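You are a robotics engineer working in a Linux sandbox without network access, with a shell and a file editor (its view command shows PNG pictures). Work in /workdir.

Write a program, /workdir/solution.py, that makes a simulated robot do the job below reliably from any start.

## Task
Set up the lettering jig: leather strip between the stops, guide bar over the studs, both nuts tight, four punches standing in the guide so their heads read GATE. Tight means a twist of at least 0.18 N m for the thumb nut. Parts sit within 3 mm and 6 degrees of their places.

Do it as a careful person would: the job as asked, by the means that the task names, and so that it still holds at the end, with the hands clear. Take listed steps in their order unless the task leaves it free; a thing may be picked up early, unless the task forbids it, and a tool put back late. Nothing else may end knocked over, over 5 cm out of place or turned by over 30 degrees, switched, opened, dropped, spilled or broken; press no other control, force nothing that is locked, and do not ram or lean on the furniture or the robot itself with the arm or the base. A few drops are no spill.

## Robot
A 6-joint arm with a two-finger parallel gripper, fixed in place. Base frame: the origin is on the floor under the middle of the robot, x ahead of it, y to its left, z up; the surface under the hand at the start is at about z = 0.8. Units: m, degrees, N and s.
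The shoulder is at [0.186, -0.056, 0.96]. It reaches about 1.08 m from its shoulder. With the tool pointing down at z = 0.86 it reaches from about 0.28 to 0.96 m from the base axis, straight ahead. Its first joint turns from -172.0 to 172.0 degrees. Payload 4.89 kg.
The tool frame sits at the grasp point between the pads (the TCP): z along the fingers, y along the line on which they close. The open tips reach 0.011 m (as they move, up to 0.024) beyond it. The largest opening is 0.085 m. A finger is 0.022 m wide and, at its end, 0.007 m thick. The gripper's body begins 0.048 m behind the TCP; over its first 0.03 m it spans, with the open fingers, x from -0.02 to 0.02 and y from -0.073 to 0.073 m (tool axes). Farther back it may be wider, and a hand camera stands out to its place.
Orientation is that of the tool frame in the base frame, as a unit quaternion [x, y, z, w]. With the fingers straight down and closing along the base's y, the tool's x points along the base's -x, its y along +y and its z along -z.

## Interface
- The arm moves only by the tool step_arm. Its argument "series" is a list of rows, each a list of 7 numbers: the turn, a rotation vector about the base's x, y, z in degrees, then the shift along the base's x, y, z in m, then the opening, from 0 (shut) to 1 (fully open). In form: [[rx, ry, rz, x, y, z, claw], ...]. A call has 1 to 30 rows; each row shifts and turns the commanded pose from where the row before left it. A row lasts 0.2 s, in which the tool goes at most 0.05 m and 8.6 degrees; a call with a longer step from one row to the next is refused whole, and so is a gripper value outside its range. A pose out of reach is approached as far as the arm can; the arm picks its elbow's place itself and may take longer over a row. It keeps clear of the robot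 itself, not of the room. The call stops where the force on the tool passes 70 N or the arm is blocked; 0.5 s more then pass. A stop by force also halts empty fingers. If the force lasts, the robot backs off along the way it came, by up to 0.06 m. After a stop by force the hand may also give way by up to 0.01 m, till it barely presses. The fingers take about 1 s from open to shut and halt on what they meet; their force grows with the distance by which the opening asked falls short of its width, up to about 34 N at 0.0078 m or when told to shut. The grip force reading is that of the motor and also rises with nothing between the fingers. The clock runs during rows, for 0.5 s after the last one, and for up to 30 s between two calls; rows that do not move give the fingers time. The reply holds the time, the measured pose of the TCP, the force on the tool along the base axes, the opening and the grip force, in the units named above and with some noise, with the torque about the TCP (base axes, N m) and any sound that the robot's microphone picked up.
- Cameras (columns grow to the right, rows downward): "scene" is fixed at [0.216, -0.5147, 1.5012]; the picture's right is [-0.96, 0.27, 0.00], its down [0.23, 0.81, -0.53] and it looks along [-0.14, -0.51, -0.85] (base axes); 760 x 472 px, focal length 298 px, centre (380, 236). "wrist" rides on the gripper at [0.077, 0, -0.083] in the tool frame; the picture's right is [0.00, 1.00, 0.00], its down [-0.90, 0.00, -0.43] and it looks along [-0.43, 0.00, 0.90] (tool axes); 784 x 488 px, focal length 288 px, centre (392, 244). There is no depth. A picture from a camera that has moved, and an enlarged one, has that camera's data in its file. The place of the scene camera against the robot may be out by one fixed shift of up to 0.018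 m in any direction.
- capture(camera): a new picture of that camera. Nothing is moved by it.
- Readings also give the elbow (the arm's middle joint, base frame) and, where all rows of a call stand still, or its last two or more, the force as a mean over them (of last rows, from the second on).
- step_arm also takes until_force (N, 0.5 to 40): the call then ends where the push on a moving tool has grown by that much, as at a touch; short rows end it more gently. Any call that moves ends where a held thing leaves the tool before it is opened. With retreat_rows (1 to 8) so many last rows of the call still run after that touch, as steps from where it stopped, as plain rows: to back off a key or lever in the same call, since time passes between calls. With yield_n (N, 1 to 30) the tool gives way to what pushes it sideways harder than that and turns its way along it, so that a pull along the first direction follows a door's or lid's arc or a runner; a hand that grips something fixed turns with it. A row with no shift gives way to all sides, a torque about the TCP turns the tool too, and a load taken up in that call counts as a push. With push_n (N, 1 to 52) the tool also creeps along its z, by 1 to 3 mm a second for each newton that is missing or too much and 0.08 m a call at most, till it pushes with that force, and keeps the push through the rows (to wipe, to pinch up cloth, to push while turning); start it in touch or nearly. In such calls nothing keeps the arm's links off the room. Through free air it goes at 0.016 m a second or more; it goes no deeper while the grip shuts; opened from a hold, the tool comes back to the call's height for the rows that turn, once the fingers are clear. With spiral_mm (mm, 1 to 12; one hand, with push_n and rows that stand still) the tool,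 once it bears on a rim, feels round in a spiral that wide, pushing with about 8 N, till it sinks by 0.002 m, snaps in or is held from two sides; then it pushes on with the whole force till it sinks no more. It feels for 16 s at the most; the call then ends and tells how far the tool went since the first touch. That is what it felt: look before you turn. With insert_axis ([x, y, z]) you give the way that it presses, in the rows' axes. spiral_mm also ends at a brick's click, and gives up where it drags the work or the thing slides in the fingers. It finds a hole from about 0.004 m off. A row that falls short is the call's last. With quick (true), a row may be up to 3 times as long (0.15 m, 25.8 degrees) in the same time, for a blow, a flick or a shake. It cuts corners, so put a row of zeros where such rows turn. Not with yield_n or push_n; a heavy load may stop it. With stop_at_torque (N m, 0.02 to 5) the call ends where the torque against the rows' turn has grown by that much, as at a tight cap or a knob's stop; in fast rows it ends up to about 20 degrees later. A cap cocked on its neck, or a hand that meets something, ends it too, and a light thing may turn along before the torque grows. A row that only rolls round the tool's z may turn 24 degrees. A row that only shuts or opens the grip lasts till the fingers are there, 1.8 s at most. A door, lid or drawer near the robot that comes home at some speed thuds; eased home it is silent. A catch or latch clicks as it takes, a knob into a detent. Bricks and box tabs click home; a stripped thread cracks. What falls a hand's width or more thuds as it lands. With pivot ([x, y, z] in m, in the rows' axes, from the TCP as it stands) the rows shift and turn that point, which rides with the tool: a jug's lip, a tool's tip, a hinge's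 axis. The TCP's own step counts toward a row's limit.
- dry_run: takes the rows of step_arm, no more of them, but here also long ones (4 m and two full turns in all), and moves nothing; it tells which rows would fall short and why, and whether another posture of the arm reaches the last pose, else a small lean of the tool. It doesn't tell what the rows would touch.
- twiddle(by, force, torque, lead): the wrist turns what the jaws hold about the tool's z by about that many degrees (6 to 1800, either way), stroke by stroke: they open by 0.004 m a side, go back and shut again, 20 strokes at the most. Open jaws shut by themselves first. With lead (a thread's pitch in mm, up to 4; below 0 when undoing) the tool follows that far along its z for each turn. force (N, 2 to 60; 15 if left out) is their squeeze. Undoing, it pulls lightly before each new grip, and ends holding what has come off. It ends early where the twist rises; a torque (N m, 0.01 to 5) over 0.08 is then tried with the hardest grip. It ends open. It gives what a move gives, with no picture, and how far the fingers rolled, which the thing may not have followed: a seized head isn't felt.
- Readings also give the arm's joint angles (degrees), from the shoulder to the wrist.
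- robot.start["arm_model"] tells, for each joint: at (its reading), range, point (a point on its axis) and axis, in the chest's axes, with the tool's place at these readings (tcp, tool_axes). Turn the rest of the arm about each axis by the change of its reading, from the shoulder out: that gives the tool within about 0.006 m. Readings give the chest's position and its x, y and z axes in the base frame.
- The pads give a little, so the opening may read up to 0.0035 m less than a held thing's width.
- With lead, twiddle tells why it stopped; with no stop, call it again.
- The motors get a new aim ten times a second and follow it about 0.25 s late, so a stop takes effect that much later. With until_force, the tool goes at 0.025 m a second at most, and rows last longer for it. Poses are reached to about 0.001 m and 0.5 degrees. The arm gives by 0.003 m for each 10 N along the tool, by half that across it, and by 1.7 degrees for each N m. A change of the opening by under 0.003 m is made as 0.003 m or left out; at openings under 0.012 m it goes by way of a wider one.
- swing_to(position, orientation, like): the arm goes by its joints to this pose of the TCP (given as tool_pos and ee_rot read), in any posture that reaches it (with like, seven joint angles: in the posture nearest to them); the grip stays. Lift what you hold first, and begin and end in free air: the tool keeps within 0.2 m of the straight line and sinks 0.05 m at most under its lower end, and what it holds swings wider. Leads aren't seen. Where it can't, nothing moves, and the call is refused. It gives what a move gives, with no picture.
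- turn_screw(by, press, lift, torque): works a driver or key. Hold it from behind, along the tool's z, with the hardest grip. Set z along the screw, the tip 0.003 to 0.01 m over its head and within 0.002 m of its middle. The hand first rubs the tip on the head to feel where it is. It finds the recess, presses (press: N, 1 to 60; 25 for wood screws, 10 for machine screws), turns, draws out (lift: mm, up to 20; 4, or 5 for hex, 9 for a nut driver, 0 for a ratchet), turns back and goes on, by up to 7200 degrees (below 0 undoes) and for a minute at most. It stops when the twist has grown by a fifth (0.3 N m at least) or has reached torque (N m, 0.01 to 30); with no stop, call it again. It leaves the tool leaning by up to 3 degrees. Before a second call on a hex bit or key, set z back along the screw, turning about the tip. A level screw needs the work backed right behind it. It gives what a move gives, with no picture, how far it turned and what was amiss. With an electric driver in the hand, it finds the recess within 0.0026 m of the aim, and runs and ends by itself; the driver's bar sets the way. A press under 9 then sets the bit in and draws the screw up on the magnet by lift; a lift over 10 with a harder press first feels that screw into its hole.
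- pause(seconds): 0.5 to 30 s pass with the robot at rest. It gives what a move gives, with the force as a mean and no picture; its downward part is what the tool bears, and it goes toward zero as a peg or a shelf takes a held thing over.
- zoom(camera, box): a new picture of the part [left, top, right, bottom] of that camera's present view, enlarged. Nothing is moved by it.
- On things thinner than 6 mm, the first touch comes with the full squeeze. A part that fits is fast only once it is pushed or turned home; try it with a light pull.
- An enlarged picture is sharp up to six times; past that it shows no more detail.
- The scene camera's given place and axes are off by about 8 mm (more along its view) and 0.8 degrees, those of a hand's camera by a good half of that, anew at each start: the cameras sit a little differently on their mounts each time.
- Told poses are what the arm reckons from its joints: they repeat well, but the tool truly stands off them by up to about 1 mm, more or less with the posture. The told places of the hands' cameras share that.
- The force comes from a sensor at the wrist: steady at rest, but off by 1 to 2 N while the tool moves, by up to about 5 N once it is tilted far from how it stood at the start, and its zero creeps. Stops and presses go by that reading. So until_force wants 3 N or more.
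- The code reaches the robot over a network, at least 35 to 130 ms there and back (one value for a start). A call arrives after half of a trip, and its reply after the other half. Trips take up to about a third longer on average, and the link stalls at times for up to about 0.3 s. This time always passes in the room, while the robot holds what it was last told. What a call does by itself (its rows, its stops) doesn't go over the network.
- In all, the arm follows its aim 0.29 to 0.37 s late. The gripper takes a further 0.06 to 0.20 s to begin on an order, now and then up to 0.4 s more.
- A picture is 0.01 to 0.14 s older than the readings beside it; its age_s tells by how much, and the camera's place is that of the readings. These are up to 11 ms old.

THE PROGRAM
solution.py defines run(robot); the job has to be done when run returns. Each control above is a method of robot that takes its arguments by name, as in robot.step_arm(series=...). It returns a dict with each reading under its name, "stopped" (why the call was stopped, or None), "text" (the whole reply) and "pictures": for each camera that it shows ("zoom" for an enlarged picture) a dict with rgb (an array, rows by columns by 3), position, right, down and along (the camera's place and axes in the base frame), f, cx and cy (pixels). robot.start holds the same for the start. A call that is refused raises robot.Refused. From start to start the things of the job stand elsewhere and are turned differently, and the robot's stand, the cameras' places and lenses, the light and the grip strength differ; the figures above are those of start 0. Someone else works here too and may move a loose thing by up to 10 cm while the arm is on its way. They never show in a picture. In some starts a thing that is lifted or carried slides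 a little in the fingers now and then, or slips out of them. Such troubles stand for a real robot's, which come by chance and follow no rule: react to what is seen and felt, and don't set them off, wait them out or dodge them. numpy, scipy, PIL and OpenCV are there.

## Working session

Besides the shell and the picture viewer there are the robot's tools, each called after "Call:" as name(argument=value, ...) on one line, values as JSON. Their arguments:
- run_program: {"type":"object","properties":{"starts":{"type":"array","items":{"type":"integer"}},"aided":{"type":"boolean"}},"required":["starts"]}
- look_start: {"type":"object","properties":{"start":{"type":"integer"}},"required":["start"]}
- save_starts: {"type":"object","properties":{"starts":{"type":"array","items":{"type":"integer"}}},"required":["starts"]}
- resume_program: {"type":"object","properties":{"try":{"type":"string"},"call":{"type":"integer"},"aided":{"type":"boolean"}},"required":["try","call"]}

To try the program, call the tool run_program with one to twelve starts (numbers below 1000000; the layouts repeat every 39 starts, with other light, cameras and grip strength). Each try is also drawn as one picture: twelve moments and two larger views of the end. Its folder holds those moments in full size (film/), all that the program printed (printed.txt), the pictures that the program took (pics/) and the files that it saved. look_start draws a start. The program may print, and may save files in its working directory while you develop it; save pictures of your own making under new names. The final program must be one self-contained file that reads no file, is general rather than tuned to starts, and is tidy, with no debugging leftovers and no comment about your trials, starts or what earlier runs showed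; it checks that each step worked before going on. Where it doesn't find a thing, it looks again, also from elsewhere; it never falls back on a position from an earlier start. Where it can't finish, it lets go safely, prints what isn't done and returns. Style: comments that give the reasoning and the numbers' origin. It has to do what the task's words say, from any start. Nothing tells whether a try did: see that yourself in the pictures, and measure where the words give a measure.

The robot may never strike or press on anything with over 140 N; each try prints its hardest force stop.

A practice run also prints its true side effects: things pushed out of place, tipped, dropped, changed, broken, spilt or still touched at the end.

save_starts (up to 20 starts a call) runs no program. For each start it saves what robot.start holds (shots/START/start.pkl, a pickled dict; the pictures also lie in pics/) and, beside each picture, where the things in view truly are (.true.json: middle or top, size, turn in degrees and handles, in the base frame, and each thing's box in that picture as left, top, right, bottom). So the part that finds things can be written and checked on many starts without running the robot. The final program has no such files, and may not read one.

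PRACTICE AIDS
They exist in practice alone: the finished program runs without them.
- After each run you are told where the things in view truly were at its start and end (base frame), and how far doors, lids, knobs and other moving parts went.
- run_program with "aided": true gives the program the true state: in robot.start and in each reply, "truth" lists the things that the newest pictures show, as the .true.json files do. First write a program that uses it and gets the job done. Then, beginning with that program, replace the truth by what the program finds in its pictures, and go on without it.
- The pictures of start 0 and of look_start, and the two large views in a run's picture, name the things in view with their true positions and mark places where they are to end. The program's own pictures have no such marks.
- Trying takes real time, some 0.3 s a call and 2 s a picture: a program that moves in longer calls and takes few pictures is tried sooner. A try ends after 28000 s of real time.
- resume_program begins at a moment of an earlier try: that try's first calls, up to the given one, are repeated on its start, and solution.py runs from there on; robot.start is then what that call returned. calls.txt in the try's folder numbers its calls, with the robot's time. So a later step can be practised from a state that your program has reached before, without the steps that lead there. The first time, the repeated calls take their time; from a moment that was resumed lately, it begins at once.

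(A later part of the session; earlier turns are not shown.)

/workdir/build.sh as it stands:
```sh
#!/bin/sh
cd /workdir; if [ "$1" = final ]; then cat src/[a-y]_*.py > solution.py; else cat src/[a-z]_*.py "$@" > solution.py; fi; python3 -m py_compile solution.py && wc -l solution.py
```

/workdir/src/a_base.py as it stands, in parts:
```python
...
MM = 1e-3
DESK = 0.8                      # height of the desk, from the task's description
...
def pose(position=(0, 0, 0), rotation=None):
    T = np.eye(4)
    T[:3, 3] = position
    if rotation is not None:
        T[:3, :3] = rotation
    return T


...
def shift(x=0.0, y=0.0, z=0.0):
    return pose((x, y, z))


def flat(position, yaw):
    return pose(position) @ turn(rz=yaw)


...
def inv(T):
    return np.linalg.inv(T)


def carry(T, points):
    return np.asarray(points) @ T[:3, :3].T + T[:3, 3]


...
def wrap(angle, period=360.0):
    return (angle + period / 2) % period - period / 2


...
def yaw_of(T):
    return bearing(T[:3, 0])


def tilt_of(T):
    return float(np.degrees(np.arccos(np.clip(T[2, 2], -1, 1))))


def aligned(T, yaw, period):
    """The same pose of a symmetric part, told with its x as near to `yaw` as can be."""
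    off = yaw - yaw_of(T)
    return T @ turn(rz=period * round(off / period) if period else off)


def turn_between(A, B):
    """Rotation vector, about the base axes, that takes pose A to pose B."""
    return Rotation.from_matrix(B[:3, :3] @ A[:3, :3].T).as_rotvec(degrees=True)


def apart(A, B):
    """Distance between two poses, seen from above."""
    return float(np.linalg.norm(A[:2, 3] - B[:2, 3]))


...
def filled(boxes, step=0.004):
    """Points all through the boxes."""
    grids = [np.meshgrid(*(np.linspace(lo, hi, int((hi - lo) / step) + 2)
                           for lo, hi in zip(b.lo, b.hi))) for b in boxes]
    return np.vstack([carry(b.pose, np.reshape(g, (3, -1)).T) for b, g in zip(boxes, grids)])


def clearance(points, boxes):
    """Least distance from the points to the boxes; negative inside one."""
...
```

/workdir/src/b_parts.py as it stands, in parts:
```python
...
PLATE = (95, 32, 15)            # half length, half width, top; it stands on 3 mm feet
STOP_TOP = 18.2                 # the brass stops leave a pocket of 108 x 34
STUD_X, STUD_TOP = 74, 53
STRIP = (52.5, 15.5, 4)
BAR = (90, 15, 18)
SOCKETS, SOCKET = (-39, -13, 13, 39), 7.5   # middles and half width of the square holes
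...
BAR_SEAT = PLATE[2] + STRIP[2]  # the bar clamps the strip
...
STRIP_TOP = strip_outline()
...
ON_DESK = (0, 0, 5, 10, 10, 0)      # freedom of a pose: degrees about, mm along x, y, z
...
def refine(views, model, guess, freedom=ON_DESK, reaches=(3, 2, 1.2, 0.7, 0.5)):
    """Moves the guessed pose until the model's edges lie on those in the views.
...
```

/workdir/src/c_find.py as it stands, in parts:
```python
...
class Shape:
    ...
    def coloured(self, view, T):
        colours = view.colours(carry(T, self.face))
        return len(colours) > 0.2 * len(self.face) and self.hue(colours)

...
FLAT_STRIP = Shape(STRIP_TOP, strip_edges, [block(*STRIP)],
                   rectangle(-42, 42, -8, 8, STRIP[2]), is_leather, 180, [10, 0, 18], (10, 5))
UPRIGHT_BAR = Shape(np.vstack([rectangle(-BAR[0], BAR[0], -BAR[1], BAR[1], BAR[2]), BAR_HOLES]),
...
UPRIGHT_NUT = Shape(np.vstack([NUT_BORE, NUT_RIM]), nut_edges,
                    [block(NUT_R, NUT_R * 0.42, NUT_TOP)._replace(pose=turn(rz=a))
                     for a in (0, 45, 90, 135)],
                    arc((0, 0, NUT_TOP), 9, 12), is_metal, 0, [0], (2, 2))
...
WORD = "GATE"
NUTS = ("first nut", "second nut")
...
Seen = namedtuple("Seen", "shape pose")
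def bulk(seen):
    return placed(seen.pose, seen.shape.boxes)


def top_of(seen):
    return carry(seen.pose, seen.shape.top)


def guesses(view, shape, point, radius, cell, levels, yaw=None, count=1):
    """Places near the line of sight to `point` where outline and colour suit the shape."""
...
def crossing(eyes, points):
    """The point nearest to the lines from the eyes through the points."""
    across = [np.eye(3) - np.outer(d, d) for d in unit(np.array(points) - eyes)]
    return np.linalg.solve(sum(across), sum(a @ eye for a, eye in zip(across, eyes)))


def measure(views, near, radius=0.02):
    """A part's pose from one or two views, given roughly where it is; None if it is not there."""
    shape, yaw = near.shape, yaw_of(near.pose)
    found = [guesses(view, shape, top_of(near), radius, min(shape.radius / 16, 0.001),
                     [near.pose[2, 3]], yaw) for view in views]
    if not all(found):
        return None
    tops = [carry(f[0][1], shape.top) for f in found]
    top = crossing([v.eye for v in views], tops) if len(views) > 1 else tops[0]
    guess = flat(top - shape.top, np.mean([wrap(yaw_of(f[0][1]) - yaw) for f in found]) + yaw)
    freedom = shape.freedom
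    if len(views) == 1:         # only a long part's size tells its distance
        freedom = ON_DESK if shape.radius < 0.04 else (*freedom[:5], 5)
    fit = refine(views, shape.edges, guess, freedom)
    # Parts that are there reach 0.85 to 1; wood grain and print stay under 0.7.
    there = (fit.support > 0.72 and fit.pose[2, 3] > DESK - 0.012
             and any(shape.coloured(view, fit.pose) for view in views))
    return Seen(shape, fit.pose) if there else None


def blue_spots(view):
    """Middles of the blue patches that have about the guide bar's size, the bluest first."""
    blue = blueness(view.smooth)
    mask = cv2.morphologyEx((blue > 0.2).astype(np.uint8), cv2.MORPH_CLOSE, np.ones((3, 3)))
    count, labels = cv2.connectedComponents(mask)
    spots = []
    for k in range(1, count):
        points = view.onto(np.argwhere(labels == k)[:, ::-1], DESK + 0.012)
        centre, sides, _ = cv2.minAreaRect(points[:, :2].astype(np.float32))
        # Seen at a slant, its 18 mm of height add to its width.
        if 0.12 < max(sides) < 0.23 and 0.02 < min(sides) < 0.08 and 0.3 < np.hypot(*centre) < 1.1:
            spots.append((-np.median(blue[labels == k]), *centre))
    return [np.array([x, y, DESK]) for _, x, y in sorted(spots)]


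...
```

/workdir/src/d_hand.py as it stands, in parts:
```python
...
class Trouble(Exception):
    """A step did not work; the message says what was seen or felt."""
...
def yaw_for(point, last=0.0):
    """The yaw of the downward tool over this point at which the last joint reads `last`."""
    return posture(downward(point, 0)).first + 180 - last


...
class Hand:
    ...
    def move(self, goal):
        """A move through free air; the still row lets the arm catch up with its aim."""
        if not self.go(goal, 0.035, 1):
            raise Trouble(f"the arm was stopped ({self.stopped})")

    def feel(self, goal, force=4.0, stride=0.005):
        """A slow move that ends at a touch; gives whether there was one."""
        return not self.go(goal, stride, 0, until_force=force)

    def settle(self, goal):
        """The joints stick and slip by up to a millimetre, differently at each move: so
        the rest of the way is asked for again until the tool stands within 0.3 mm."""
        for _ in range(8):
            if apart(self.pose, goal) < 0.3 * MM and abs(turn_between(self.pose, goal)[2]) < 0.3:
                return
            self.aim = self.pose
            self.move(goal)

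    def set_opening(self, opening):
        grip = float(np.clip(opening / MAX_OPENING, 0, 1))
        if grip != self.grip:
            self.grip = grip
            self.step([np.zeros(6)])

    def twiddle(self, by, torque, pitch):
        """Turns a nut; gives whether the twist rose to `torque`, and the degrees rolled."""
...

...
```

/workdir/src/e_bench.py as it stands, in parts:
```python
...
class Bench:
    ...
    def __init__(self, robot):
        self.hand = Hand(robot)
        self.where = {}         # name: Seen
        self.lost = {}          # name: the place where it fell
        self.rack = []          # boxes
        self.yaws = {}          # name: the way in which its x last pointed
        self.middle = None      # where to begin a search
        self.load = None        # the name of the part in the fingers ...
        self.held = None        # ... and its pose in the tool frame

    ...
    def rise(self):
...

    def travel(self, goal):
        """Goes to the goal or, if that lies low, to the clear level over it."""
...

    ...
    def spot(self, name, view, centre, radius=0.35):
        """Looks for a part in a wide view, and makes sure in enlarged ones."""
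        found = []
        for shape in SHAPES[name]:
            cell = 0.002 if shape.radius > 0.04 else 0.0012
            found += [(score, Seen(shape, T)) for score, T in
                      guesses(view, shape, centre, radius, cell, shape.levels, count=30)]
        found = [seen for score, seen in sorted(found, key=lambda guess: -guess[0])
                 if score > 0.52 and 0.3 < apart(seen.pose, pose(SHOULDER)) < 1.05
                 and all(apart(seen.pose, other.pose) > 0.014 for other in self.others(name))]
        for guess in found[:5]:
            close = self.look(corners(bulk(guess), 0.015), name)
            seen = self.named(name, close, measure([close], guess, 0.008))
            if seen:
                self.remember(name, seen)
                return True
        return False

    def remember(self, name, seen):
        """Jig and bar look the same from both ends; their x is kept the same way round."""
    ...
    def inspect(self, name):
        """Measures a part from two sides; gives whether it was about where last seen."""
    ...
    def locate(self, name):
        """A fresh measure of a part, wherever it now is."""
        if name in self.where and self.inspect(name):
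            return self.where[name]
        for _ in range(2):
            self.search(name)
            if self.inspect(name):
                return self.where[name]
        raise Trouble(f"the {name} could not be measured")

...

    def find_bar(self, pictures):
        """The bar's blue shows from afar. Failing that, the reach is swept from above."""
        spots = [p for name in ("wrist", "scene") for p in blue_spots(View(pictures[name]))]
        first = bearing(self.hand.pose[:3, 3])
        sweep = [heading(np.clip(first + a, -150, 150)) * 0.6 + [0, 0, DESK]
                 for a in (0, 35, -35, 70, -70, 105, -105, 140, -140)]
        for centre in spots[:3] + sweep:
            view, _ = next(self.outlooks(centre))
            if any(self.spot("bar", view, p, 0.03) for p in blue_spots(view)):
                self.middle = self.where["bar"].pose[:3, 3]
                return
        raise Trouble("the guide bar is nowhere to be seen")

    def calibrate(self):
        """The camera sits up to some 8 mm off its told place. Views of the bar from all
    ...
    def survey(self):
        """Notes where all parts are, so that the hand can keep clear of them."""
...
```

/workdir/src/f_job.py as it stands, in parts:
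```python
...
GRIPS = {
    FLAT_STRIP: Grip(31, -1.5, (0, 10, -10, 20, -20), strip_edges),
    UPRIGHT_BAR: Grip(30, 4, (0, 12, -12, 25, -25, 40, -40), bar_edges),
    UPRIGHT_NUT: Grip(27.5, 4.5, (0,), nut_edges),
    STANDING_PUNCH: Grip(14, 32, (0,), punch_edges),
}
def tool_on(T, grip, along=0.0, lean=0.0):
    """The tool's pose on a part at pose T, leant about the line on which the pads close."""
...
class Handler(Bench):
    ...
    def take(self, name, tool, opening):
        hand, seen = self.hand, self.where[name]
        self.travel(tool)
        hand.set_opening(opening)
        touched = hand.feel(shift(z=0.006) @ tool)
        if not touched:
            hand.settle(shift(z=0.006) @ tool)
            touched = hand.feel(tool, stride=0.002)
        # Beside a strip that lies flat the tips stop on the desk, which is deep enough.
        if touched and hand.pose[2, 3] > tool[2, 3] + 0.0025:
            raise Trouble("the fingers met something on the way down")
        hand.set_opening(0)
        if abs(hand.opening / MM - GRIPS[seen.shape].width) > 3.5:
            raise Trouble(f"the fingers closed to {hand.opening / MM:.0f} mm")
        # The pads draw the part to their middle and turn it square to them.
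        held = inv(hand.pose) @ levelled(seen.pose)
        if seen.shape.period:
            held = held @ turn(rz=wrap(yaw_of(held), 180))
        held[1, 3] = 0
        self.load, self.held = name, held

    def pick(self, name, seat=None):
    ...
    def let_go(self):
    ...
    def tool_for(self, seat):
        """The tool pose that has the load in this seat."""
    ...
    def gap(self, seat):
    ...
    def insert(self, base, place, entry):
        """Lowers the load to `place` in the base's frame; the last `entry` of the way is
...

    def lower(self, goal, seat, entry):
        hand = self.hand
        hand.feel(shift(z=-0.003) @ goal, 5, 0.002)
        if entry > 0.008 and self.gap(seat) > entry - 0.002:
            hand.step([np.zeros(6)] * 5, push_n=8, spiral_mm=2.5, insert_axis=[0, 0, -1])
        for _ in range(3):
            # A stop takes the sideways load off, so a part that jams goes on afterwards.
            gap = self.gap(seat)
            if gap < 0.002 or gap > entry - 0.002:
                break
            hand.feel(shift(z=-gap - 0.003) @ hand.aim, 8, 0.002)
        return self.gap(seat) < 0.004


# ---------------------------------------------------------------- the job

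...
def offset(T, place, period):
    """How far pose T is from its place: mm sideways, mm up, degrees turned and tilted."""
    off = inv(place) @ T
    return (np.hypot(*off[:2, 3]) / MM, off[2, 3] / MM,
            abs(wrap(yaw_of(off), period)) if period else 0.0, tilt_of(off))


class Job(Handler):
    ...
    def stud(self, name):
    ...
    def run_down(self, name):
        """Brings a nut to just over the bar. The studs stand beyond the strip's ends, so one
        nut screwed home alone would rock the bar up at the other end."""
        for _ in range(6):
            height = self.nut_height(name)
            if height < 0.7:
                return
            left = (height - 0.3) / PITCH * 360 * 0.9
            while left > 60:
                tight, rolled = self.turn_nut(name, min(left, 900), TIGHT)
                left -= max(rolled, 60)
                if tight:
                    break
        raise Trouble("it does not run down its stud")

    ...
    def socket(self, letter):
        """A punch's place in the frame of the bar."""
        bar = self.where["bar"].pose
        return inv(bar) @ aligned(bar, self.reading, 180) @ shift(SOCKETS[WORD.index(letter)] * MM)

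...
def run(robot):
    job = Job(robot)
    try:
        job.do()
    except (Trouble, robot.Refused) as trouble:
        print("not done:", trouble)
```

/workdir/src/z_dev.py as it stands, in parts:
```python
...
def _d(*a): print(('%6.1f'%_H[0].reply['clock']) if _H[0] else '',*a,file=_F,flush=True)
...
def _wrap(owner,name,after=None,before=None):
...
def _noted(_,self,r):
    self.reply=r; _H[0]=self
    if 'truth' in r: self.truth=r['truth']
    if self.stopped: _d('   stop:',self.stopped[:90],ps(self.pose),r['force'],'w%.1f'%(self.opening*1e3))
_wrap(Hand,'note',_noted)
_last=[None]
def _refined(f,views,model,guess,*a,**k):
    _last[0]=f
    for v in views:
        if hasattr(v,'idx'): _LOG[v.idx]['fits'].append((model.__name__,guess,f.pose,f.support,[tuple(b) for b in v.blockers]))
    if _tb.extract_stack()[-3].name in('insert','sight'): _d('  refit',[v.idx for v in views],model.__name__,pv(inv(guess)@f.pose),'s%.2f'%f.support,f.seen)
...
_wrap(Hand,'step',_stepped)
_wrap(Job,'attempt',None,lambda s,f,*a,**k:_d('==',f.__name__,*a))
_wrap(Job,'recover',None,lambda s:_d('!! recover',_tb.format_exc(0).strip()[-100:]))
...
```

```bash
cd /workdir && cat runs/011_start39/dev.txt | grep -n "" | sed -n 18,120p | sed 's/stopped in row/r/; s/the force on the tool changed by as much as was asked; the commanded pos/touch/' | cut -c1-170; grep -n "" runs/011_start39/calls.txt | sed -n 1,5p | cut -c1-200; ls runs/011_start39
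```

```text
18:  23.5    letter A 171
19:  23.5   meas [15] STANDING_PUNCH NO
20:  34.1   meas [17] STANDING_PUNCH OK [515.1 -700.8 805.0 y81.2 t0.0] s0.98 48 d1.2
21:  34.1    letter G 171
22:  34.1 == lay_strip
23:  41.1   meas [18, 19] JIG OK [376.9 -683.8 799.9 y-1.9 t0.0] s0.93 632 d0.5
24:  47.1   meas [20, 21] FLAT_STRIP OK [153.7 -603.2 809.6 y103.5 t1.1] s0.92 300 d2.6
25:  65.4   took strip [ -0.3  -0.1  -0.   -0.3  -0.  -22.1] w30.8 [-93.85 -17.36 308.47] o43
26:  72.6   held 22 [ -0.3  -0.2  -0.1   0.3   0.1 -21.5] [0.98] 0.98
27:  72.6   refit [22] jig_edges [ 0.   0.   0.   0.  -0.1  0. ] s0.95 198
28:  82.7   hover [ 0.   0.2 -0.  -0.6 -0.1 -5.6]
29:  84.4    stop: r 5: touch [377.3 -683.5 839.2 y178.3 t179.8] [-0.5, 0.2, 0.5] w30.8
30:  84.4   lowered True gap 2.8 [-0.1  0.2 -0.  -0.1  0.2 -2.8]
31:  93.0   meas [23, 24] FLAT_STRIP OK [377.0 -683.3 815.0 y178.1 t0.6] s0.98 299 d0.4
32:  93.0   offset [0.64 0.17 0.08 0.55]
33:  93.0 == lay_bar
34:  97.0   meas [25, 26] JIG OK [377.0 -683.9 799.9 y-1.9 t0.0] s0.94 632 d0.0
35: 101.9   meas [27, 28] UPRIGHT_BAR OK [401.0 -559.1 800.4 y18.7 t0.1] s0.98 728 d0.1
36: 116.0   took bar [   0.4    0.1 -180.    -0.3   -0.   -28.6] w30.0 [-70.43 -89.11 264.73] o42
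37: 119.1    stop: r 5: the held thing left the tool; the commanded pose is now the measured one [376.5 -684.2 906.7 y177.8 t179.4] [0.0, 0.0, 0.1] w0.0
38: 119.1 !! recover <run_path>.Trouble: it slipped out of the fingers
39: 126.7   meas [29, 30] JIG OK [376.8 -683.9 800.1 y-1.8 t0.0] s0.93 632 d0.1
40: 126.7  search bar
41: 130.7   meas [32] UPRIGHT_BAR OK [383.4 -581.7 799.9 y4.6 t0.1] s0.99 364 d0.6
42: 142.7   meas [33, 34] UPRIGHT_BAR OK [383.5 -581.6 799.9 y4.5 t0.1] s0.98 728 d0.2
43: 153.0   took bar [ -0.    0.  180.   -0.3  -0.  -28.1] w30.0 [-72.53 -77.08 254.28] o42
44: 157.6   held 35 [  -0.1    0.1 -179.9   -0.1   -0.   -27.7] [0.97] 0.97
45: 157.6   refit [35] jig_edges [ 0.   0.  -0.  -0.2  0.2  0. ] s0.94 101
46: 167.8   hover [  0.3   0.3  -0.1  -0.1  -0.8 -36.6]
47: 171.3    stop: r 15: the force on the tool changed by as much as was asked; the commanded po [376.1 -684.8 861.6 y178.2 t179.7] [-0.1, 0.6, -1.3] w30.0
48: 172.7    stop: r 4: touch [376.1 -684.8 861.4 y178.1 t179.7] [-1.6, 0.7, 0.7] w30.0
49: 174.1    stop: r 4: touch [376.0 -684.8 861.4 y178.1 t179.7] [-0.7, 0.0, 1.0] w30.0
50: 175.6    stop: r 4: touch [376.0 -684.8 861.4 y178.1 t179.7] [-0.4, 0.2, 0.9] w30.0
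51: 175.6   lowered False gap 14.6 [  0.3   0.    0.    0.6  -1.  -14.6]
52: 179.5   held 36 [  -0.1    0.1 -179.9    0.    -0.   -27.8] [0.97] 0.97
53: 179.5   refit [36] jig_edges [ 0.   0.  -0.  -0.1 -0.1  0. ] s0.98 101
54: 189.7   hover [ -0.4  -0.4  -0.1  -0.2  -0.8 -37.4]
55: 194.4    stop: r 21: the force on the tool changed by as much as was asked; the commanded po [376.6 -684.3 850.0 y178.2 t179.4] [0.0, -0.1, -1.4] w30.0
56: 196.1    stop: r 4: touch [376.8 -684.4 849.1 y178.1 t179.7] [0.1, 0.2, -1.7] w30.0
57: 197.5    stop: r 3: touch [376.8 -684.3 848.9 y178.2 t179.8] [0.1, 0.1, -1.7] w30.0
58: 199.0    stop: r 3: touch [376.9 -684.4 848.8 y178.2 t179.7] [0.6, 0.0, 0.9] w30.0
59: 199.0   lowered True gap 2.0 [ 0.2  0.1 -0.1 -0.2 -0.5 -2. ]
60: 207.7   meas [37, 38] UPRIGHT_BAR OK [376.8 -684.2 820.6 y-1.9 t4.2] s0.96 690 d0.2
61: 207.7   offset [0.45 1.56 0.02 4.21]
62: 207.7 !! recover <run_path>.Trouble: it does not lie on the strip
63: 211.9   meas [39, 40] JIG NO [381.8 -684.2 799.9 y-1.9 t0.0] s0.65 414 d5.2
64: 211.9  search jig
65: 232.6   meas [46] JIG OK [377.8 -684.4 798.4 y178.2 t0.0] s0.96 226 d1.4
66: 239.8   meas [47, 48] JIG OK [376.8 -683.9 799.9 y-1.9 t0.0] s0.91 417 d1.1
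67: 244.1   meas [49, 50] UPRIGHT_BAR OK [376.6 -684.3 820.8 y-1.9 t4.2] s0.96 723 d0.2
68: 262.4   took bar [   0.2    0.4 -180.    -0.    -0.   -27.8] w30.0 [-74.86 -73.06 179.69] o42
69: 266.4   held 51 [   0.3    0.6 -179.8   -0.1   -0.2  -27.8] [0.96] 0.96
70: 266.4   refit [51] jig_edges [ 0.   0.  -0.  -0.   0.2  0. ] s0.94 101
71: 276.4   hover [ -0.3   0.3  -0.2  -0.6  -0.7 -37.7]
72: 280.1    stop: r 15: the force on the tool changed by as much as was asked; the commanded po [376.8 -685.0 861.3 y178.1 t179.3] [-0.7, -0.2, -1.4] w30.0
73: 281.5    stop: r 4: touch [376.9 -685.0 861.2 y178.1 t179.3] [-0.2, -0.1, 0.8] w30.0
74: 282.9    stop: r 4: touch [376.9 -685.0 861.2 y178.1 t179.3] [-0.3, -0.5, 1.2] w30.0
75: 284.4    stop: r 5: touch [376.9 -685.0 861.2 y178.1 t179.3] [-0.5, -0.8, 1.1] w30.0
76: 284.4   lowered False gap 14.5 [ -0.3  -0.   -0.2  -0.4  -0.8 -14.5]
77: 288.6   held 52 [   0.3    0.7 -179.8   -0.2    0.1  -27.8] [0.97] 0.97
78: 288.6   refit [52] jig_edges [ 0.   0.   0.   0.  -0.2  0. ] s0.94 101
79: 292.0   hover [ -0.3   0.4  -0.1   0.1   0.5 -36.8]
80: 296.8    stop: r 21: the force on the tool changed by as much as was asked; the commanded po [376.7 -684.4 849.7 y178.1 t179.3] [-0.2, 0.0, -1.3] w30.0
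81: 298.2    stop: r 3: touch [376.7 -684.6 849.1 y178.1 t179.3] [-0.1, 0.2, -1.0] w30.0
82: 299.7    stop: r 3: touch [376.3 -684.5 849.1 y177.9 t179.2] [0.1, -0.1, 0.0] w30.0
83: 301.3    stop: r 3: touch [376.5 -684.6 848.7 y177.9 t179.3] [0.0, 0.0, 0.8] w30.0
84: 301.3   lowered True gap 2.0 [ 0.1  0.7  0.   0.  -0.5 -2. ]
85: 309.8   meas [53, 54] UPRIGHT_BAR OK [376.2 -684.4 820.4 y-1.9 t4.0] s0.96 688 d0.2
86: 309.8   offset [0.78 1.56 0.02 4.04]
87: 309.8 !! recover <run_path>.Trouble: it does not lie on the strip
88: 314.0   meas [55, 56] JIG OK [376.7 -684.0 799.9 y-1.9 t0.0] s0.92 416 d0.2
89: 318.3   meas [57, 58] UPRIGHT_BAR OK [376.3 -684.3 820.4 y-1.9 t4.0] s0.96 689 d0.1
90: 335.4   took bar [ -0.5   0.  180.    0.3  -0.  -28.2] w30.0 [-74.93 -73.11 179.44] o42
91: 339.4   held 59 [   0.6    0.2 -179.8    0.4   -0.1  -27.6] [0.97] 0.97
92: 339.4   refit [59] jig_edges [0.  0.  0.  0.  0.1 0. ] s0.94 101
93: 340.5   hover [ -0.2   0.1  -0.   -0.2  -0.  -37.1]
94: 345.3    stop: r 21: the force on the tool changed by as much as was asked; the commanded po [376.3 -684.3 849.9 y177.9 t179.3] [-0.1, 0.0, -1.2] w30.0
95: 346.9    stop: r 4: touch [376.7 -684.3 849.0 y177.9 t179.7] [0.1, 0.0, -1.8] w30.0
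96: 348.3    stop: r 3: touch [376.8 -684.6 848.6 y178.1 t179.8] [-0.1, -0.2, 0.6] w30.0
97: 350.0    stop: r 3: touch [376.8 -684.3 848.6 y177.8 t179.7] [0.0, -0.3, 0.8] w30.0
98: 350.0   lowered True gap 2.1 [ 0.   0.1  0.1  0.1 -0.2 -2.1]
99: 358.5   meas [60, 61] UPRIGHT_BAR OK [376.2 -684.0 820.9 y-1.9 t3.7] s0.96 689 d0.4
100: 358.5   offset [0.53 1.99 0.03 3.74]
101: 358.5 !! recover <run_path>.Trouble: it does not lie on the strip
102: 362.8   meas [62, 63] JIG OK [376.8 -683.9 799.4 y-1.9 t0.0] s0.92 413 d0.1
103: 367.0   meas [64, 65] UPRIGHT_BAR OK [376.3 -684.2 820.8 y-1.9 t3.8] s0.96 691 d0.2
104: 385.6   took bar [  0.6  -0.6 180.    0.1  -0.  -28.5] w30.0 [-74.87 -73.06 177.79] o42
105: 389.5   held 66 [  0.8  -0.7 180.    0.3   0.1 -28.2] [0.97] 0.97
106: 389.5   refit [66] jig_edges [ 0.   0.   0.   0.  -0.2  0. ] s0.98 101
107: 399.6   hover [  0.1  -0.3  -0.1   0.2  -0.  -36.9]
108: 404.4    stop: r 21: the force on the tool changed by as much as was asked; the commanded po [377.3 -684.5 850.3 y178.2 t179.4] [-0.1, 0.5, -1.4] w30.0
109: 405.9    stop: r 4: touch [377.4 -684.5 849.8 y178.2 t179.4] [-0.1, 0.1, -1.3] w30.0
110: 407.4    stop: r 4: touch [377.5 -684.6 849.6 y178.2 t179.4] [-0.1, -0.6, -0.9] w30.0
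111: 408.9    stop: r 4: touch [377.6 -684.6 849.3 y178.1 t179.3] [0.2, -0.1, 1.2] w30.0
112: 408.9   lowered True gap 2.8 [ 0.2  0.2  0.  -0.3 -0.3 -2.8]
113: 417.3   meas [67, 68] UPRIGHT_BAR OK [377.1 -684.3 820.6 y-1.9 t4.4] s0.97 689 d0.2
114: 417.3   offset [0.42 2.28 0.06 4.4 ]
115: 417.3 !! recover <run_path>.Trouble: it does not lie on the strip
116: 421.6   meas [69, 70] JIG OK [376.7 -683.9 799.9 y-1.9 t0.0] s0.92 416 d0.2
117: 425.8   meas [71, 72] UPRIGHT_BAR OK [377.3 -684.5 820.0 y-1.9 t4.6] s0.96 672 d0.3
118: 444.4   took bar [ -0.2   0.7 180.   -0.3  -0.  -28. ] w30.0 [-74.86 -73.06 182.1 ] o42
119: 448.3   held 73 [ -0.5   0.5 179.9   0.1  -0.3 -27.1] [0.97] 0.97
120: 448.3   refit [73] jig_edges [ 0.   0.  -0.  -0.   0.3  0. ] s0.93 101
1:1 3.2 s step_arm
2:2 3.3 s capture
3:3 4.3 s zoom
4:4 6.4 s step_arm
5:5 6.5 s zoom
calls.txt
dev.txt
film
film.png
log.pkl
pics
printed.txt
solution.py
```

```bash
cd /workdir && cp -r src src_011 && python3 - <<'EOF'
import re
p='src/c_find.py'; s=open(p).read()
old=s[s.index('def measure(views'):s.index('def blue_spots')]
new='''def measure(views, near, radius=0.02):
    """A part's pose from one or two views, given roughly where it is; None if it is not there."""
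    shape, yaw = near.shape, yaw_of(near.pose)
    found = [guesses(view, shape, top_of(near), radius, min(shape.radius / 16, 0.001),
                     [near.pose[2, 3]], yaw) for view in views]
    starts = [near.pose]
    if all(found):
        tops = [carry(f[0][1], shape.top) for f in found]
        top = crossing([v.eye for v in views], tops) if len(views) > 1 else tops[0]
        starts.append(flat(top - shape.top,
                           np.mean([wrap(yaw_of(f[0][1]) - yaw) for f in found]) + yaw))
    freedom = shape.freedom
    if len(views) == 1:         # only a long part's size tells its distance
        freedom = ON_DESK if shape.radius < 0.04 else (*freedom[:5], 5)
    fit = max((refine(views, shape.edges, start, freedom) for start in starts),
              key=lambda fit: fit.support)
    # Parts that are there reach 0.85 to 1; wood grain and print stay under 0.7.
    there = (fit.support > 0.72 and fit.pose[2, 3] > DESK - 0.012
             and any(shape.coloured(view, fit.pose) for view in views))
    return Seen(shape, fit.pose) if there else None


'''
s=s.replace(old,new)
s=s.replace("is_leather, 180, [10, 0, 18], (10, 5))","is_leather, 180, [10, 0, 18], (1, 5))")
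open(p,'w').write(s)

p='src/d_hand.py'; s=open(p).read()
old=s[s.index('    def settle(self'):s.index('    def set_opening')]
new='''    def settle(self, goal, within=0.5):
        """The joints stick and slip by up to a millimetre, differently at each move: so the
        rest of the way is asked for again until the tool stands `within` so many mm."""
        for _ in range(4):
            if apart(self.pose, goal) < within * MM and abs(turn_between(self.pose, goal)[2]) < 0.4:
                return
            self.aim = self.pose
            self.move(goal)

'''
s=s.replace(old,new)
open(p,'w').write(s)

p='src/e_bench.py'; s=open(p).read()
s=s.replace('''        self.lost = {}          # name: the place where it fell
''','''        self.fresh = set()      # names of those measured since anything may have moved them
        self.lost = {}          # name: the place where it was last seen or held
''')
s=s.replace('''        if seen:
            self.remember(name, seen)
        return bool(seen)
''','''        if seen:
            self.remember(name, seen)
            self.fresh.add(name)
        return bool(seen)
''')
s=s.replace('''        if name in self.where and self.inspect(name):
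            return self.where[name]
''','''        if name in self.where and (name in self.fresh or self.inspect(name)):
            return self.where[name]
''')
open(p,'w').write(s)

p='src/f_job.py'; s=open(p).read()
s=s[:s.index('# ---------------------------------------------------------------- the job')].rstrip()+'\n'
s=s.replace('''        self.travel(tool)
        hand.set_opening(opening)
        touched = hand.feel(shift(z=0.006) @ tool)
        if not touched:
            hand.settle(shift(z=0.006) @ tool)
''','''        self.fresh -= {name, "jig"}
        self.travel(tool)
        hand.set_opening(opening)
        touched = hand.feel(shift(z=0.006) @ tool)
        if not touched:
            hand.settle(shift(z=0.006) @ tool, 0.7)
''')
old=s[s.index('    def lower(self'):]
new='''    def lower(self, goal, seat, entry):
        """Gives whether the load went home. Where it bears on a rim, or on the shoulder
        under a stud's thread, the hand feels round for the way in."""
        hand = self.hand
        hand.feel(shift(z=-0.003) @ goal, 5, 0.002)
        for _ in range(2):
            if self.gap(seat) > 0.004 and entry > 0.008:
                hand.step([np.zeros(6)] * 5, push_n=8, spiral_mm=2.5, insert_axis=[0, 0, -1])
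        return self.gap(seat) < 0.004
'''
s=s.replace(old,new)
open('src/f_handle.py','w').write(s)
import os; os.remove(p)
EOF
cat > /workdir/src/g_job.py <<'EOF'


# ---------------------------------------------------------------- the job

NUT_SEAT = BAR_SEAT + BAR[2]    # mm over the desk; the thread takes some 6.5 mm above that
THREAD_START = NUT_SEAT + 6.5
PITCH = 1.0                     # mm, an M6 thread
TIGHT = 0.27                    # N m: half as much again as asked, as the reading wavers by 0.05
STUDS = dict(zip(NUTS, (-STUD_X, STUD_X)))

Offset = namedtuple("Offset", "aside up turned tilted")


def offset(T, place, period):
    """How far pose T is from its place: mm sideways, mm up, degrees turned and tilted."""
    off = inv(place) @ T
    return Offset(np.hypot(*off[:2, 3]) / MM, off[2, 3] / MM,
                  abs(wrap(yaw_of(off), period)) if period else 0.0, tilt_of(off))


class Job(Handler):

    def __init__(self, robot):
        super().__init__(robot)
        self.reading = None     # the way in which the word runs, as a yaw
        self.started = set()    # nuts that have been turned on their studs
        self.tight = False

    # -- what is done

    def by_the_jig(self, name):
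        """Whether a part lies on or against the jig; only then is it measured anew."""
        if name not in self.where:
            self.locate(name)
        for look in (self.where.get, self.locate):
            if clearance(filled(bulk(look(name))), bulk(self.locate("jig"))[:1]) > 0.03:
                return False
        return True

    def off_seat(self, name, x, z):
        """The offset of a part from the place (mm) in the jig's frame."""
        seen = self.locate(name)
        return offset(seen.pose, self.locate("jig").pose @ shift(x * MM, 0, z * MM),
                      seen.shape.period)

    def strip_is_laid(self):
        if not self.by_the_jig("strip"):
            return False
        # The pocket leaves it 1.5 mm all round; beyond that it rides on a stop.
        outline = carry(inv(self.locate("jig").pose) @ self.locate("strip").pose,
                        STRIP_TOP[:, :3] * MM) / MM
        over = (np.abs(outline[:, :2]).max(0) - STRIP[:2]).max()
        return over < 1.8 and self.off_seat("strip", 0, PLATE[2]).up < 1.2

    def bar_is_laid(self):
        if not self.by_the_jig("bar"):
            return False
        # Over a strip that rides on a stop it lies 1.5 mm higher and tilts by 4 degrees.
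        off = self.off_seat("bar", 0, BAR_SEAT)
        return off.aside < 2.5 and off.up < 1.2 and off.turned < 2 and off.tilted < 2

    def nut_height(self, name):
        """Mm between a nut and its seat on the bar; None if it is not on its stud."""
        if self.by_the_jig(name):
            off = self.off_seat(name, STUDS[name], NUT_SEAT)
            if off.aside < 3 and off.up < THREAD_START - NUT_SEAT + 2.5:
                return off.up
        return None

    def socket(self, letter):
        """A punch's place in the frame of the bar."""
        bar = self.where["bar"].pose
        if self.reading is None:    # the jig has no front: the word runs as the rack's letters do
            self.reading = yaw_of(aligned(bar, yaw_of(self.locate(letter).pose), 180))
        return inv(bar) @ aligned(bar, self.reading, 180) @ shift(SOCKETS[WORD.index(letter)] * MM)

    def punch_stands(self, letter):
        if not self.by_the_jig(letter):
            return False
        off = offset(self.locate(letter).pose, self.locate("bar").pose @ self.socket(letter), 360)
        return off.aside < 2.5 and off.up < 2.5 and off.turned < 6

    def next_step(self):
        """The first step that the things, as they are seen now, still need."""
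        if not self.started and not self.bar_is_laid():
            if self.by_the_jig("bar"):
                return self.set_aside, "bar"
            return (self.lay_bar, "bar") if self.strip_is_laid() else (self.lay_strip, "strip")
        if not self.tight:
            for name in NUTS:
                height = self.nut_height(name)
                if height is None:
                    return self.start_nut, name
                if height > 0.7:
                    return self.run_down, name
            return self.tighten, "nuts"
        for letter in WORD:
            if not self.punch_stands(letter):
                return self.stand_punch, letter
        return None

    # -- the steps

    def lay_strip(self, name):
        self.pick(name)
        self.insert("jig", shift(z=PLATE[2] * MM), (STOP_TOP - PLATE[2]) * MM)
        self.let_go()

    def lay_bar(self, name):
        self.pick(name)
        self.insert("jig", shift(z=BAR_SEAT * MM), (STUD_TOP - BAR_SEAT) * MM)
        self.let_go()

    def set_aside(self, name):
        self.pick(name)
        self.put_back()
        self.let_go()

    def start_nut(self, name):
        self.pick(name)
        self.insert("jig", shift(STUDS[name] * MM, 0, THREAD_START * MM),
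                    (STUD_TOP - THREAD_START) * MM)
        self.let_go()

    def turn_nut(self, name, degrees):
        """Turns a nut on its stud; gives whether it came tight, and the degrees rolled."""
        hand, grip = self.hand, GRIPS[UPRIGHT_NUT]
        middle = self.where[name].pose[:3, 3]
        self.started.add(name)
        self.fresh -= {name, "jig", "bar"}
        # Strokes of 150 degrees from here keep the camera on the robot's side.
        tool = tool_on(flat(middle, yaw_for(middle, -75 * np.sign(degrees))), grip)
        if apart(hand.pose, tool) > 0.003 or hand.pose[2, 3] > tool[2, 3] + 0.005:
            self.travel(tool)
            hand.set_opening((grip.width + 12) * MM)
            if hand.feel(tool) and hand.pose[2, 3] > tool[2, 3] + 0.002:
                raise Trouble("the fingers met something on the way down")
        hand.move(tool)
        hand.settle(tool)
        tight, rolled = hand.twiddle(degrees, TIGHT, PITCH * np.sign(degrees))
        sunk = shift(z=-rolled / 360 * PITCH * MM * (not tight))
        self.where[name] = Seen(UPRIGHT_NUT, sunk @ self.where[name].pose)
        return tight, rolled

    def run_down(self, name):
        """Brings a nut to just over the bar. The studs stand beyond the strip's ends, so one
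        nut screwed home alone would rock the bar up at the other end."""
        left = (self.nut_height(name) - 0.3) / PITCH * 360 * 0.9
        while left > 60:
            tight, rolled = self.turn_nut(name, min(left, 900))
            left -= max(rolled, 60)
            if tight:
                break

    def tighten(self, _):
        for name in NUTS[::-1] * 2:
            self.locate(name)
            if not any(self.turn_nut(name, 600)[0] for _ in range(4)):
                raise Trouble(f"the {name} does not come tight")
        self.tight = True

    def stand_punch(self, letter):
        bar = self.locate("bar").pose
        place = self.socket(letter)
        self.pick(letter, bar @ place)
        self.insert("bar", place, BAR[2] * MM)
        self.let_go()
        self.fresh.discard("bar")

    def put_back(self):
        goal = self.tool_for(self.homes[self.load])
        self.travel(goal)
        self.hand.feel(shift(z=-0.003) @ goal, 5, 0.003)

    def recover(self):
        hand = self.hand
        self.fresh.clear()
        if self.load and hand.opening > 0.008:
            self.put_back()
        elif self.load:         # it fell somewhere under the hand
            del self.where[self.load]
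            self.lost[self.load] = hand.pose[:3, 3]
            self.load = None
        self.let_go()

    def do(self):
        self.find_bar(self.hand.robot.start["pictures"])
        self.calibrate()
        self.survey()
        self.homes = {name: seen.pose for name, seen in self.where.items()}
        troubles = 0
        for _ in range(30):
            try:
                step = self.next_step()
                if step is None:
                    break
                step[0](step[1])
            except Trouble as trouble:
                print(trouble)
                troubles += 1
                if troubles > 3:
                    raise
                self.recover()
        self.rise()


def run(robot):
    job = Job(robot)
    try:
        job.do()
    except (Trouble, robot.Refused) as trouble:
        print("not done:", trouble)
EOF
cd /workdir && python3 - <<'EOF'
p='src/z_dev.py'; s=open(p).read()
s=s.replace("_wrap(Job,'attempt',None,lambda s,f,*a,**k:_d('==',f.__name__,*a))","_wrap(Job,'next_step',lambda r,s:_d('==',*((r[0].__name__,r[1]) if r else ('DONE',))))")
s=s.replace("_d('   stop:',self.stopped[:90],","_d('   stop:',self.stopped.replace('stopped in row ','r').replace('the force on the tool changed by as much as was asked','touch').replace('; the commanded pose is now the measured one','')[:110],")
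s=s.replace("    _last[0]=f\n","    if _last[0] is None or f.support>_last[0].support: _last[0]=f\n")
open(p,'w').write(s)
EOF
./build.sh
```

```text
1558 solution.py
```

Call:
run_program(starts=[40,41,42])

```text
start 40: the program ran to its end; ended at 914 s after 387 calls; force stops 0; side effects: none; picture: runs/012_start40/film.png
truly, at the start (base frame, m): lettering jig middle [0.537, -0.564, 0.826], turned 169.0 degrees; leather strip middle [0.356, -0.421, 0.812], turned -90.0 degrees; guide bar middle [0.597, -0.426, 0.809], turned -13.0 degrees; letter punch middle [0.719, -0.584, 0.835], turned 162.0 degrees; letter punch middle [0.733, -0.538, 0.835], turned 162.0 degrees; letter punch middle [0.764, -0.598, 0.835], turned 162.0 degrees; letter punch middle [0.779, -0.552, 0.835], turned 162.0 degrees; thumb nut middle [0.393, -0.518, 0.808], turned 2.0 degrees; thumb nut middle [0.344, -0.518, 0.808], turned -15.0 degrees
truly, at the end (base frame, m): lettering jig middle [0.538, -0.564, 0.826], turned 169.0 degrees; leather strip middle [0.538, -0.564, 0.817], turned -11.0 degrees; guide bar middle [0.537, -0.564, 0.828], turned -12.0 degrees; letter punch middle [0.575, -0.571, 0.849], turned 168.0 degrees; letter punch middle [0.55, -0.566, 0.849], turned 168.0 degrees; letter punch middle [0.524, -0.561, 0.849], turned 168.0 degrees; letter punch middle [0.499, -0.556, 0.849], turned 167.0 degrees; thumb nut middle [0.61, -0.578, 0.845], turned 12.0 degrees; thumb nut middle [0.465, -0.549, 0.844], turned -109.0 degrees; wooden rest middle [0.356, -0.421, 0.805], turned -90.0 degrees; pencil middle [0.546, -0.805, 0.895], turned -11.0 degrees; leather key fob middle [0.453, -0.787, 0.802], turned 169.0 degrees; pencil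 middle [0.59, -0.814, 0.895], turned -11.0 degrees; leather key fob middle [0.394, -0.775, 0.802], turned 169.0 degrees; badge blank middle [0.276, -0.65, 0.803], turned 169.0 degrees; punch rack middle [0.749, -0.568, 0.81], turned 162.0 degrees

start 41: the program ran to its end; ended at 904 s after 425 calls; force stops 0; side effects: none; picture: runs/012_start41/film.png
truly, at the start (base frame, m): lettering jig middle [0.652, -0.434, 0.826], turned -173.0 degrees; leather strip middle [0.461, -0.346, 0.812], turned -90.0 degrees; guide bar middle [0.623, -0.289, 0.809], turned 178.0 degrees; letter punch middle [0.809, -0.338, 0.835], turned -157.0 degrees; letter punch middle [0.791, -0.294, 0.835], turned -157.0 degrees; letter punch middle [0.854, -0.32, 0.835], turned -157.0 degrees; letter punch middle [0.835, -0.276, 0.835], turned -157.0 degrees; thumb nut middle [0.605, -0.548, 0.808], turned -76.0 degrees; thumb nut middle [0.493, -0.456, 0.808], turned -25.0 degrees; badge blank middle [0.29, -0.611, 0.803], turned -173.0 degrees; booklet middle [0.173, -0.645, 0.802], turned -173.0 degrees; badge blank middle [0.36, -0.603, 0.803], turned -173.0 degrees; booklet middle [0.049, -0.659, 0.802], turned -173.0 degrees; badge blank middle [0.429, -0.595, 0.803], turned -173.0 degrees; wooden rest middle [0.461, -0.346, 0.805], turned -90.0 degrees; leather key fob middle [0.52, -0.685, 0.802], turned -173.0 degrees
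truly, at the end (base frame, m): lettering jig middle [0.652, -0.433, 0.826], turned -173.0 degrees; leather strip middle [0.652, -0.434, 0.817], turned 7.0 degrees; guide bar middle [0.651, -0.434, 0.828], turned -173.0 degrees; letter punch middle [0.689, -0.429, 0.849], turned -173.0 degrees; letter punch middle [0.807, -0.285, 0.834], turned -159.0 degrees; letter punch middle [0.854, -0.32, 0.835], turned -157.0 degrees; letter punch middle [0.84, -0.273, 0.835], turned -157.0 degrees; thumb nut middle [0.725, -0.425, 0.845], turned -106.0 degrees; thumb nut middle [0.578, -0.442, 0.845], turned -60.0 degrees; punch rack middle [0.822, -0.307, 0.81], turned -157.0 degrees; pencil middle [0.778, -0.656, 0.895], turned 7.0 degrees; pencil middle [0.734, -0.661, 0.895], turned 7.0 degrees; pencil middle [0.823, -0.651, 0.895], turned 7.0 degrees; laminating pouch middle [0.967, -0.372, 0.8], turned -173.0 degrees; pencil stand middle [0.778, -0.656, 0.825], turned -173.0 degrees; wooden rest middle [0.461, -0.346, 0.805], turned -90.0 degrees
the jig is no longer where it was
it slipped out of the fingers
the A is nowhere to be seen
the A is nowhere to be seen
not done: the A is nowhere to be seen

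start 42: the program ran to its end; ended at 861 s after 379 calls; force stops 0; side effects: none; picture: runs/012_start42/film.png
truly, at the start (base frame, m): lettering jig middle [0.346, -0.718, 0.826], turned 168.0 degrees; leather strip middle [0.135, -0.688, 0.812], turned -86.0 degrees; guide bar middle [0.389, -0.574, 0.809], turned 157.0 degrees; letter punch middle [0.489, -0.733, 0.835], turned 137.0 degrees; letter punch middle [0.521, -0.698, 0.835], turned 137.0 degrees; letter punch middle [0.524, -0.766, 0.835], turned 137.0 degrees; letter punch middle [0.556, -0.73, 0.835], turned 137.0 degrees; thumb nut middle [0.269, -0.836, 0.808], turned -45.0 degrees; thumb nut middle [0.206, -0.766, 0.808], turned -17.0 degrees; wooden rest middle [0.135, -0.688, 0.805], turned -86.0 degrees; badge blank middle [-0.054, -0.768, 0.803], turned 168.0 degrees; badge blank middle [0.014, -0.783, 0.803], turned 168.0 degrees; badge blank middle [0.083, -0.798, 0.803], turned 168.0 degrees; booklet middle [-0.175, -0.762, 0.802], turned 168.0 degrees
truly, at the end (base frame, m): lettering jig middle [0.347, -0.717, 0.826], turned 168.0 degrees; leather strip middle [0.346, -0.716, 0.817], turned -12.0 degrees; guide bar middle [0.346, -0.716, 0.828], turned 168.0 degrees; letter punch middle [0.384, -0.725, 0.849], turned 168.0 degrees; letter punch middle [0.358, -0.719, 0.849], turned 168.0 degrees; letter punch middle [0.334, -0.713, 0.849], turned 168.0 degrees; letter punch middle [0.308, -0.708, 0.849], turned 168.0 degrees; thumb nut middle [0.419, -0.733, 0.845], turned -103.0 degrees; thumb nut middle [0.274, -0.701, 0.845], turned -59.0 degrees; wooden rest middle [0.135, -0.688, 0.805], turned -86.0 degrees; pencil middle [0.35, -0.959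, 0.895], turned -12.0 degrees; punch rack middle [0.523, -0.732, 0.81], turned 137.0 degrees; leather key fob middle [0.257, -0.939, 0.802], turned 168.0 degrees; pencil middle [0.394, -0.969, 0.895], turned -12.0 degrees; leather key fob middle [0.198, -0.926, 0.802], turned 168.0 degrees; badge blank middle [0.083, -0.798, 0.803], turned 168.0 degrees
```

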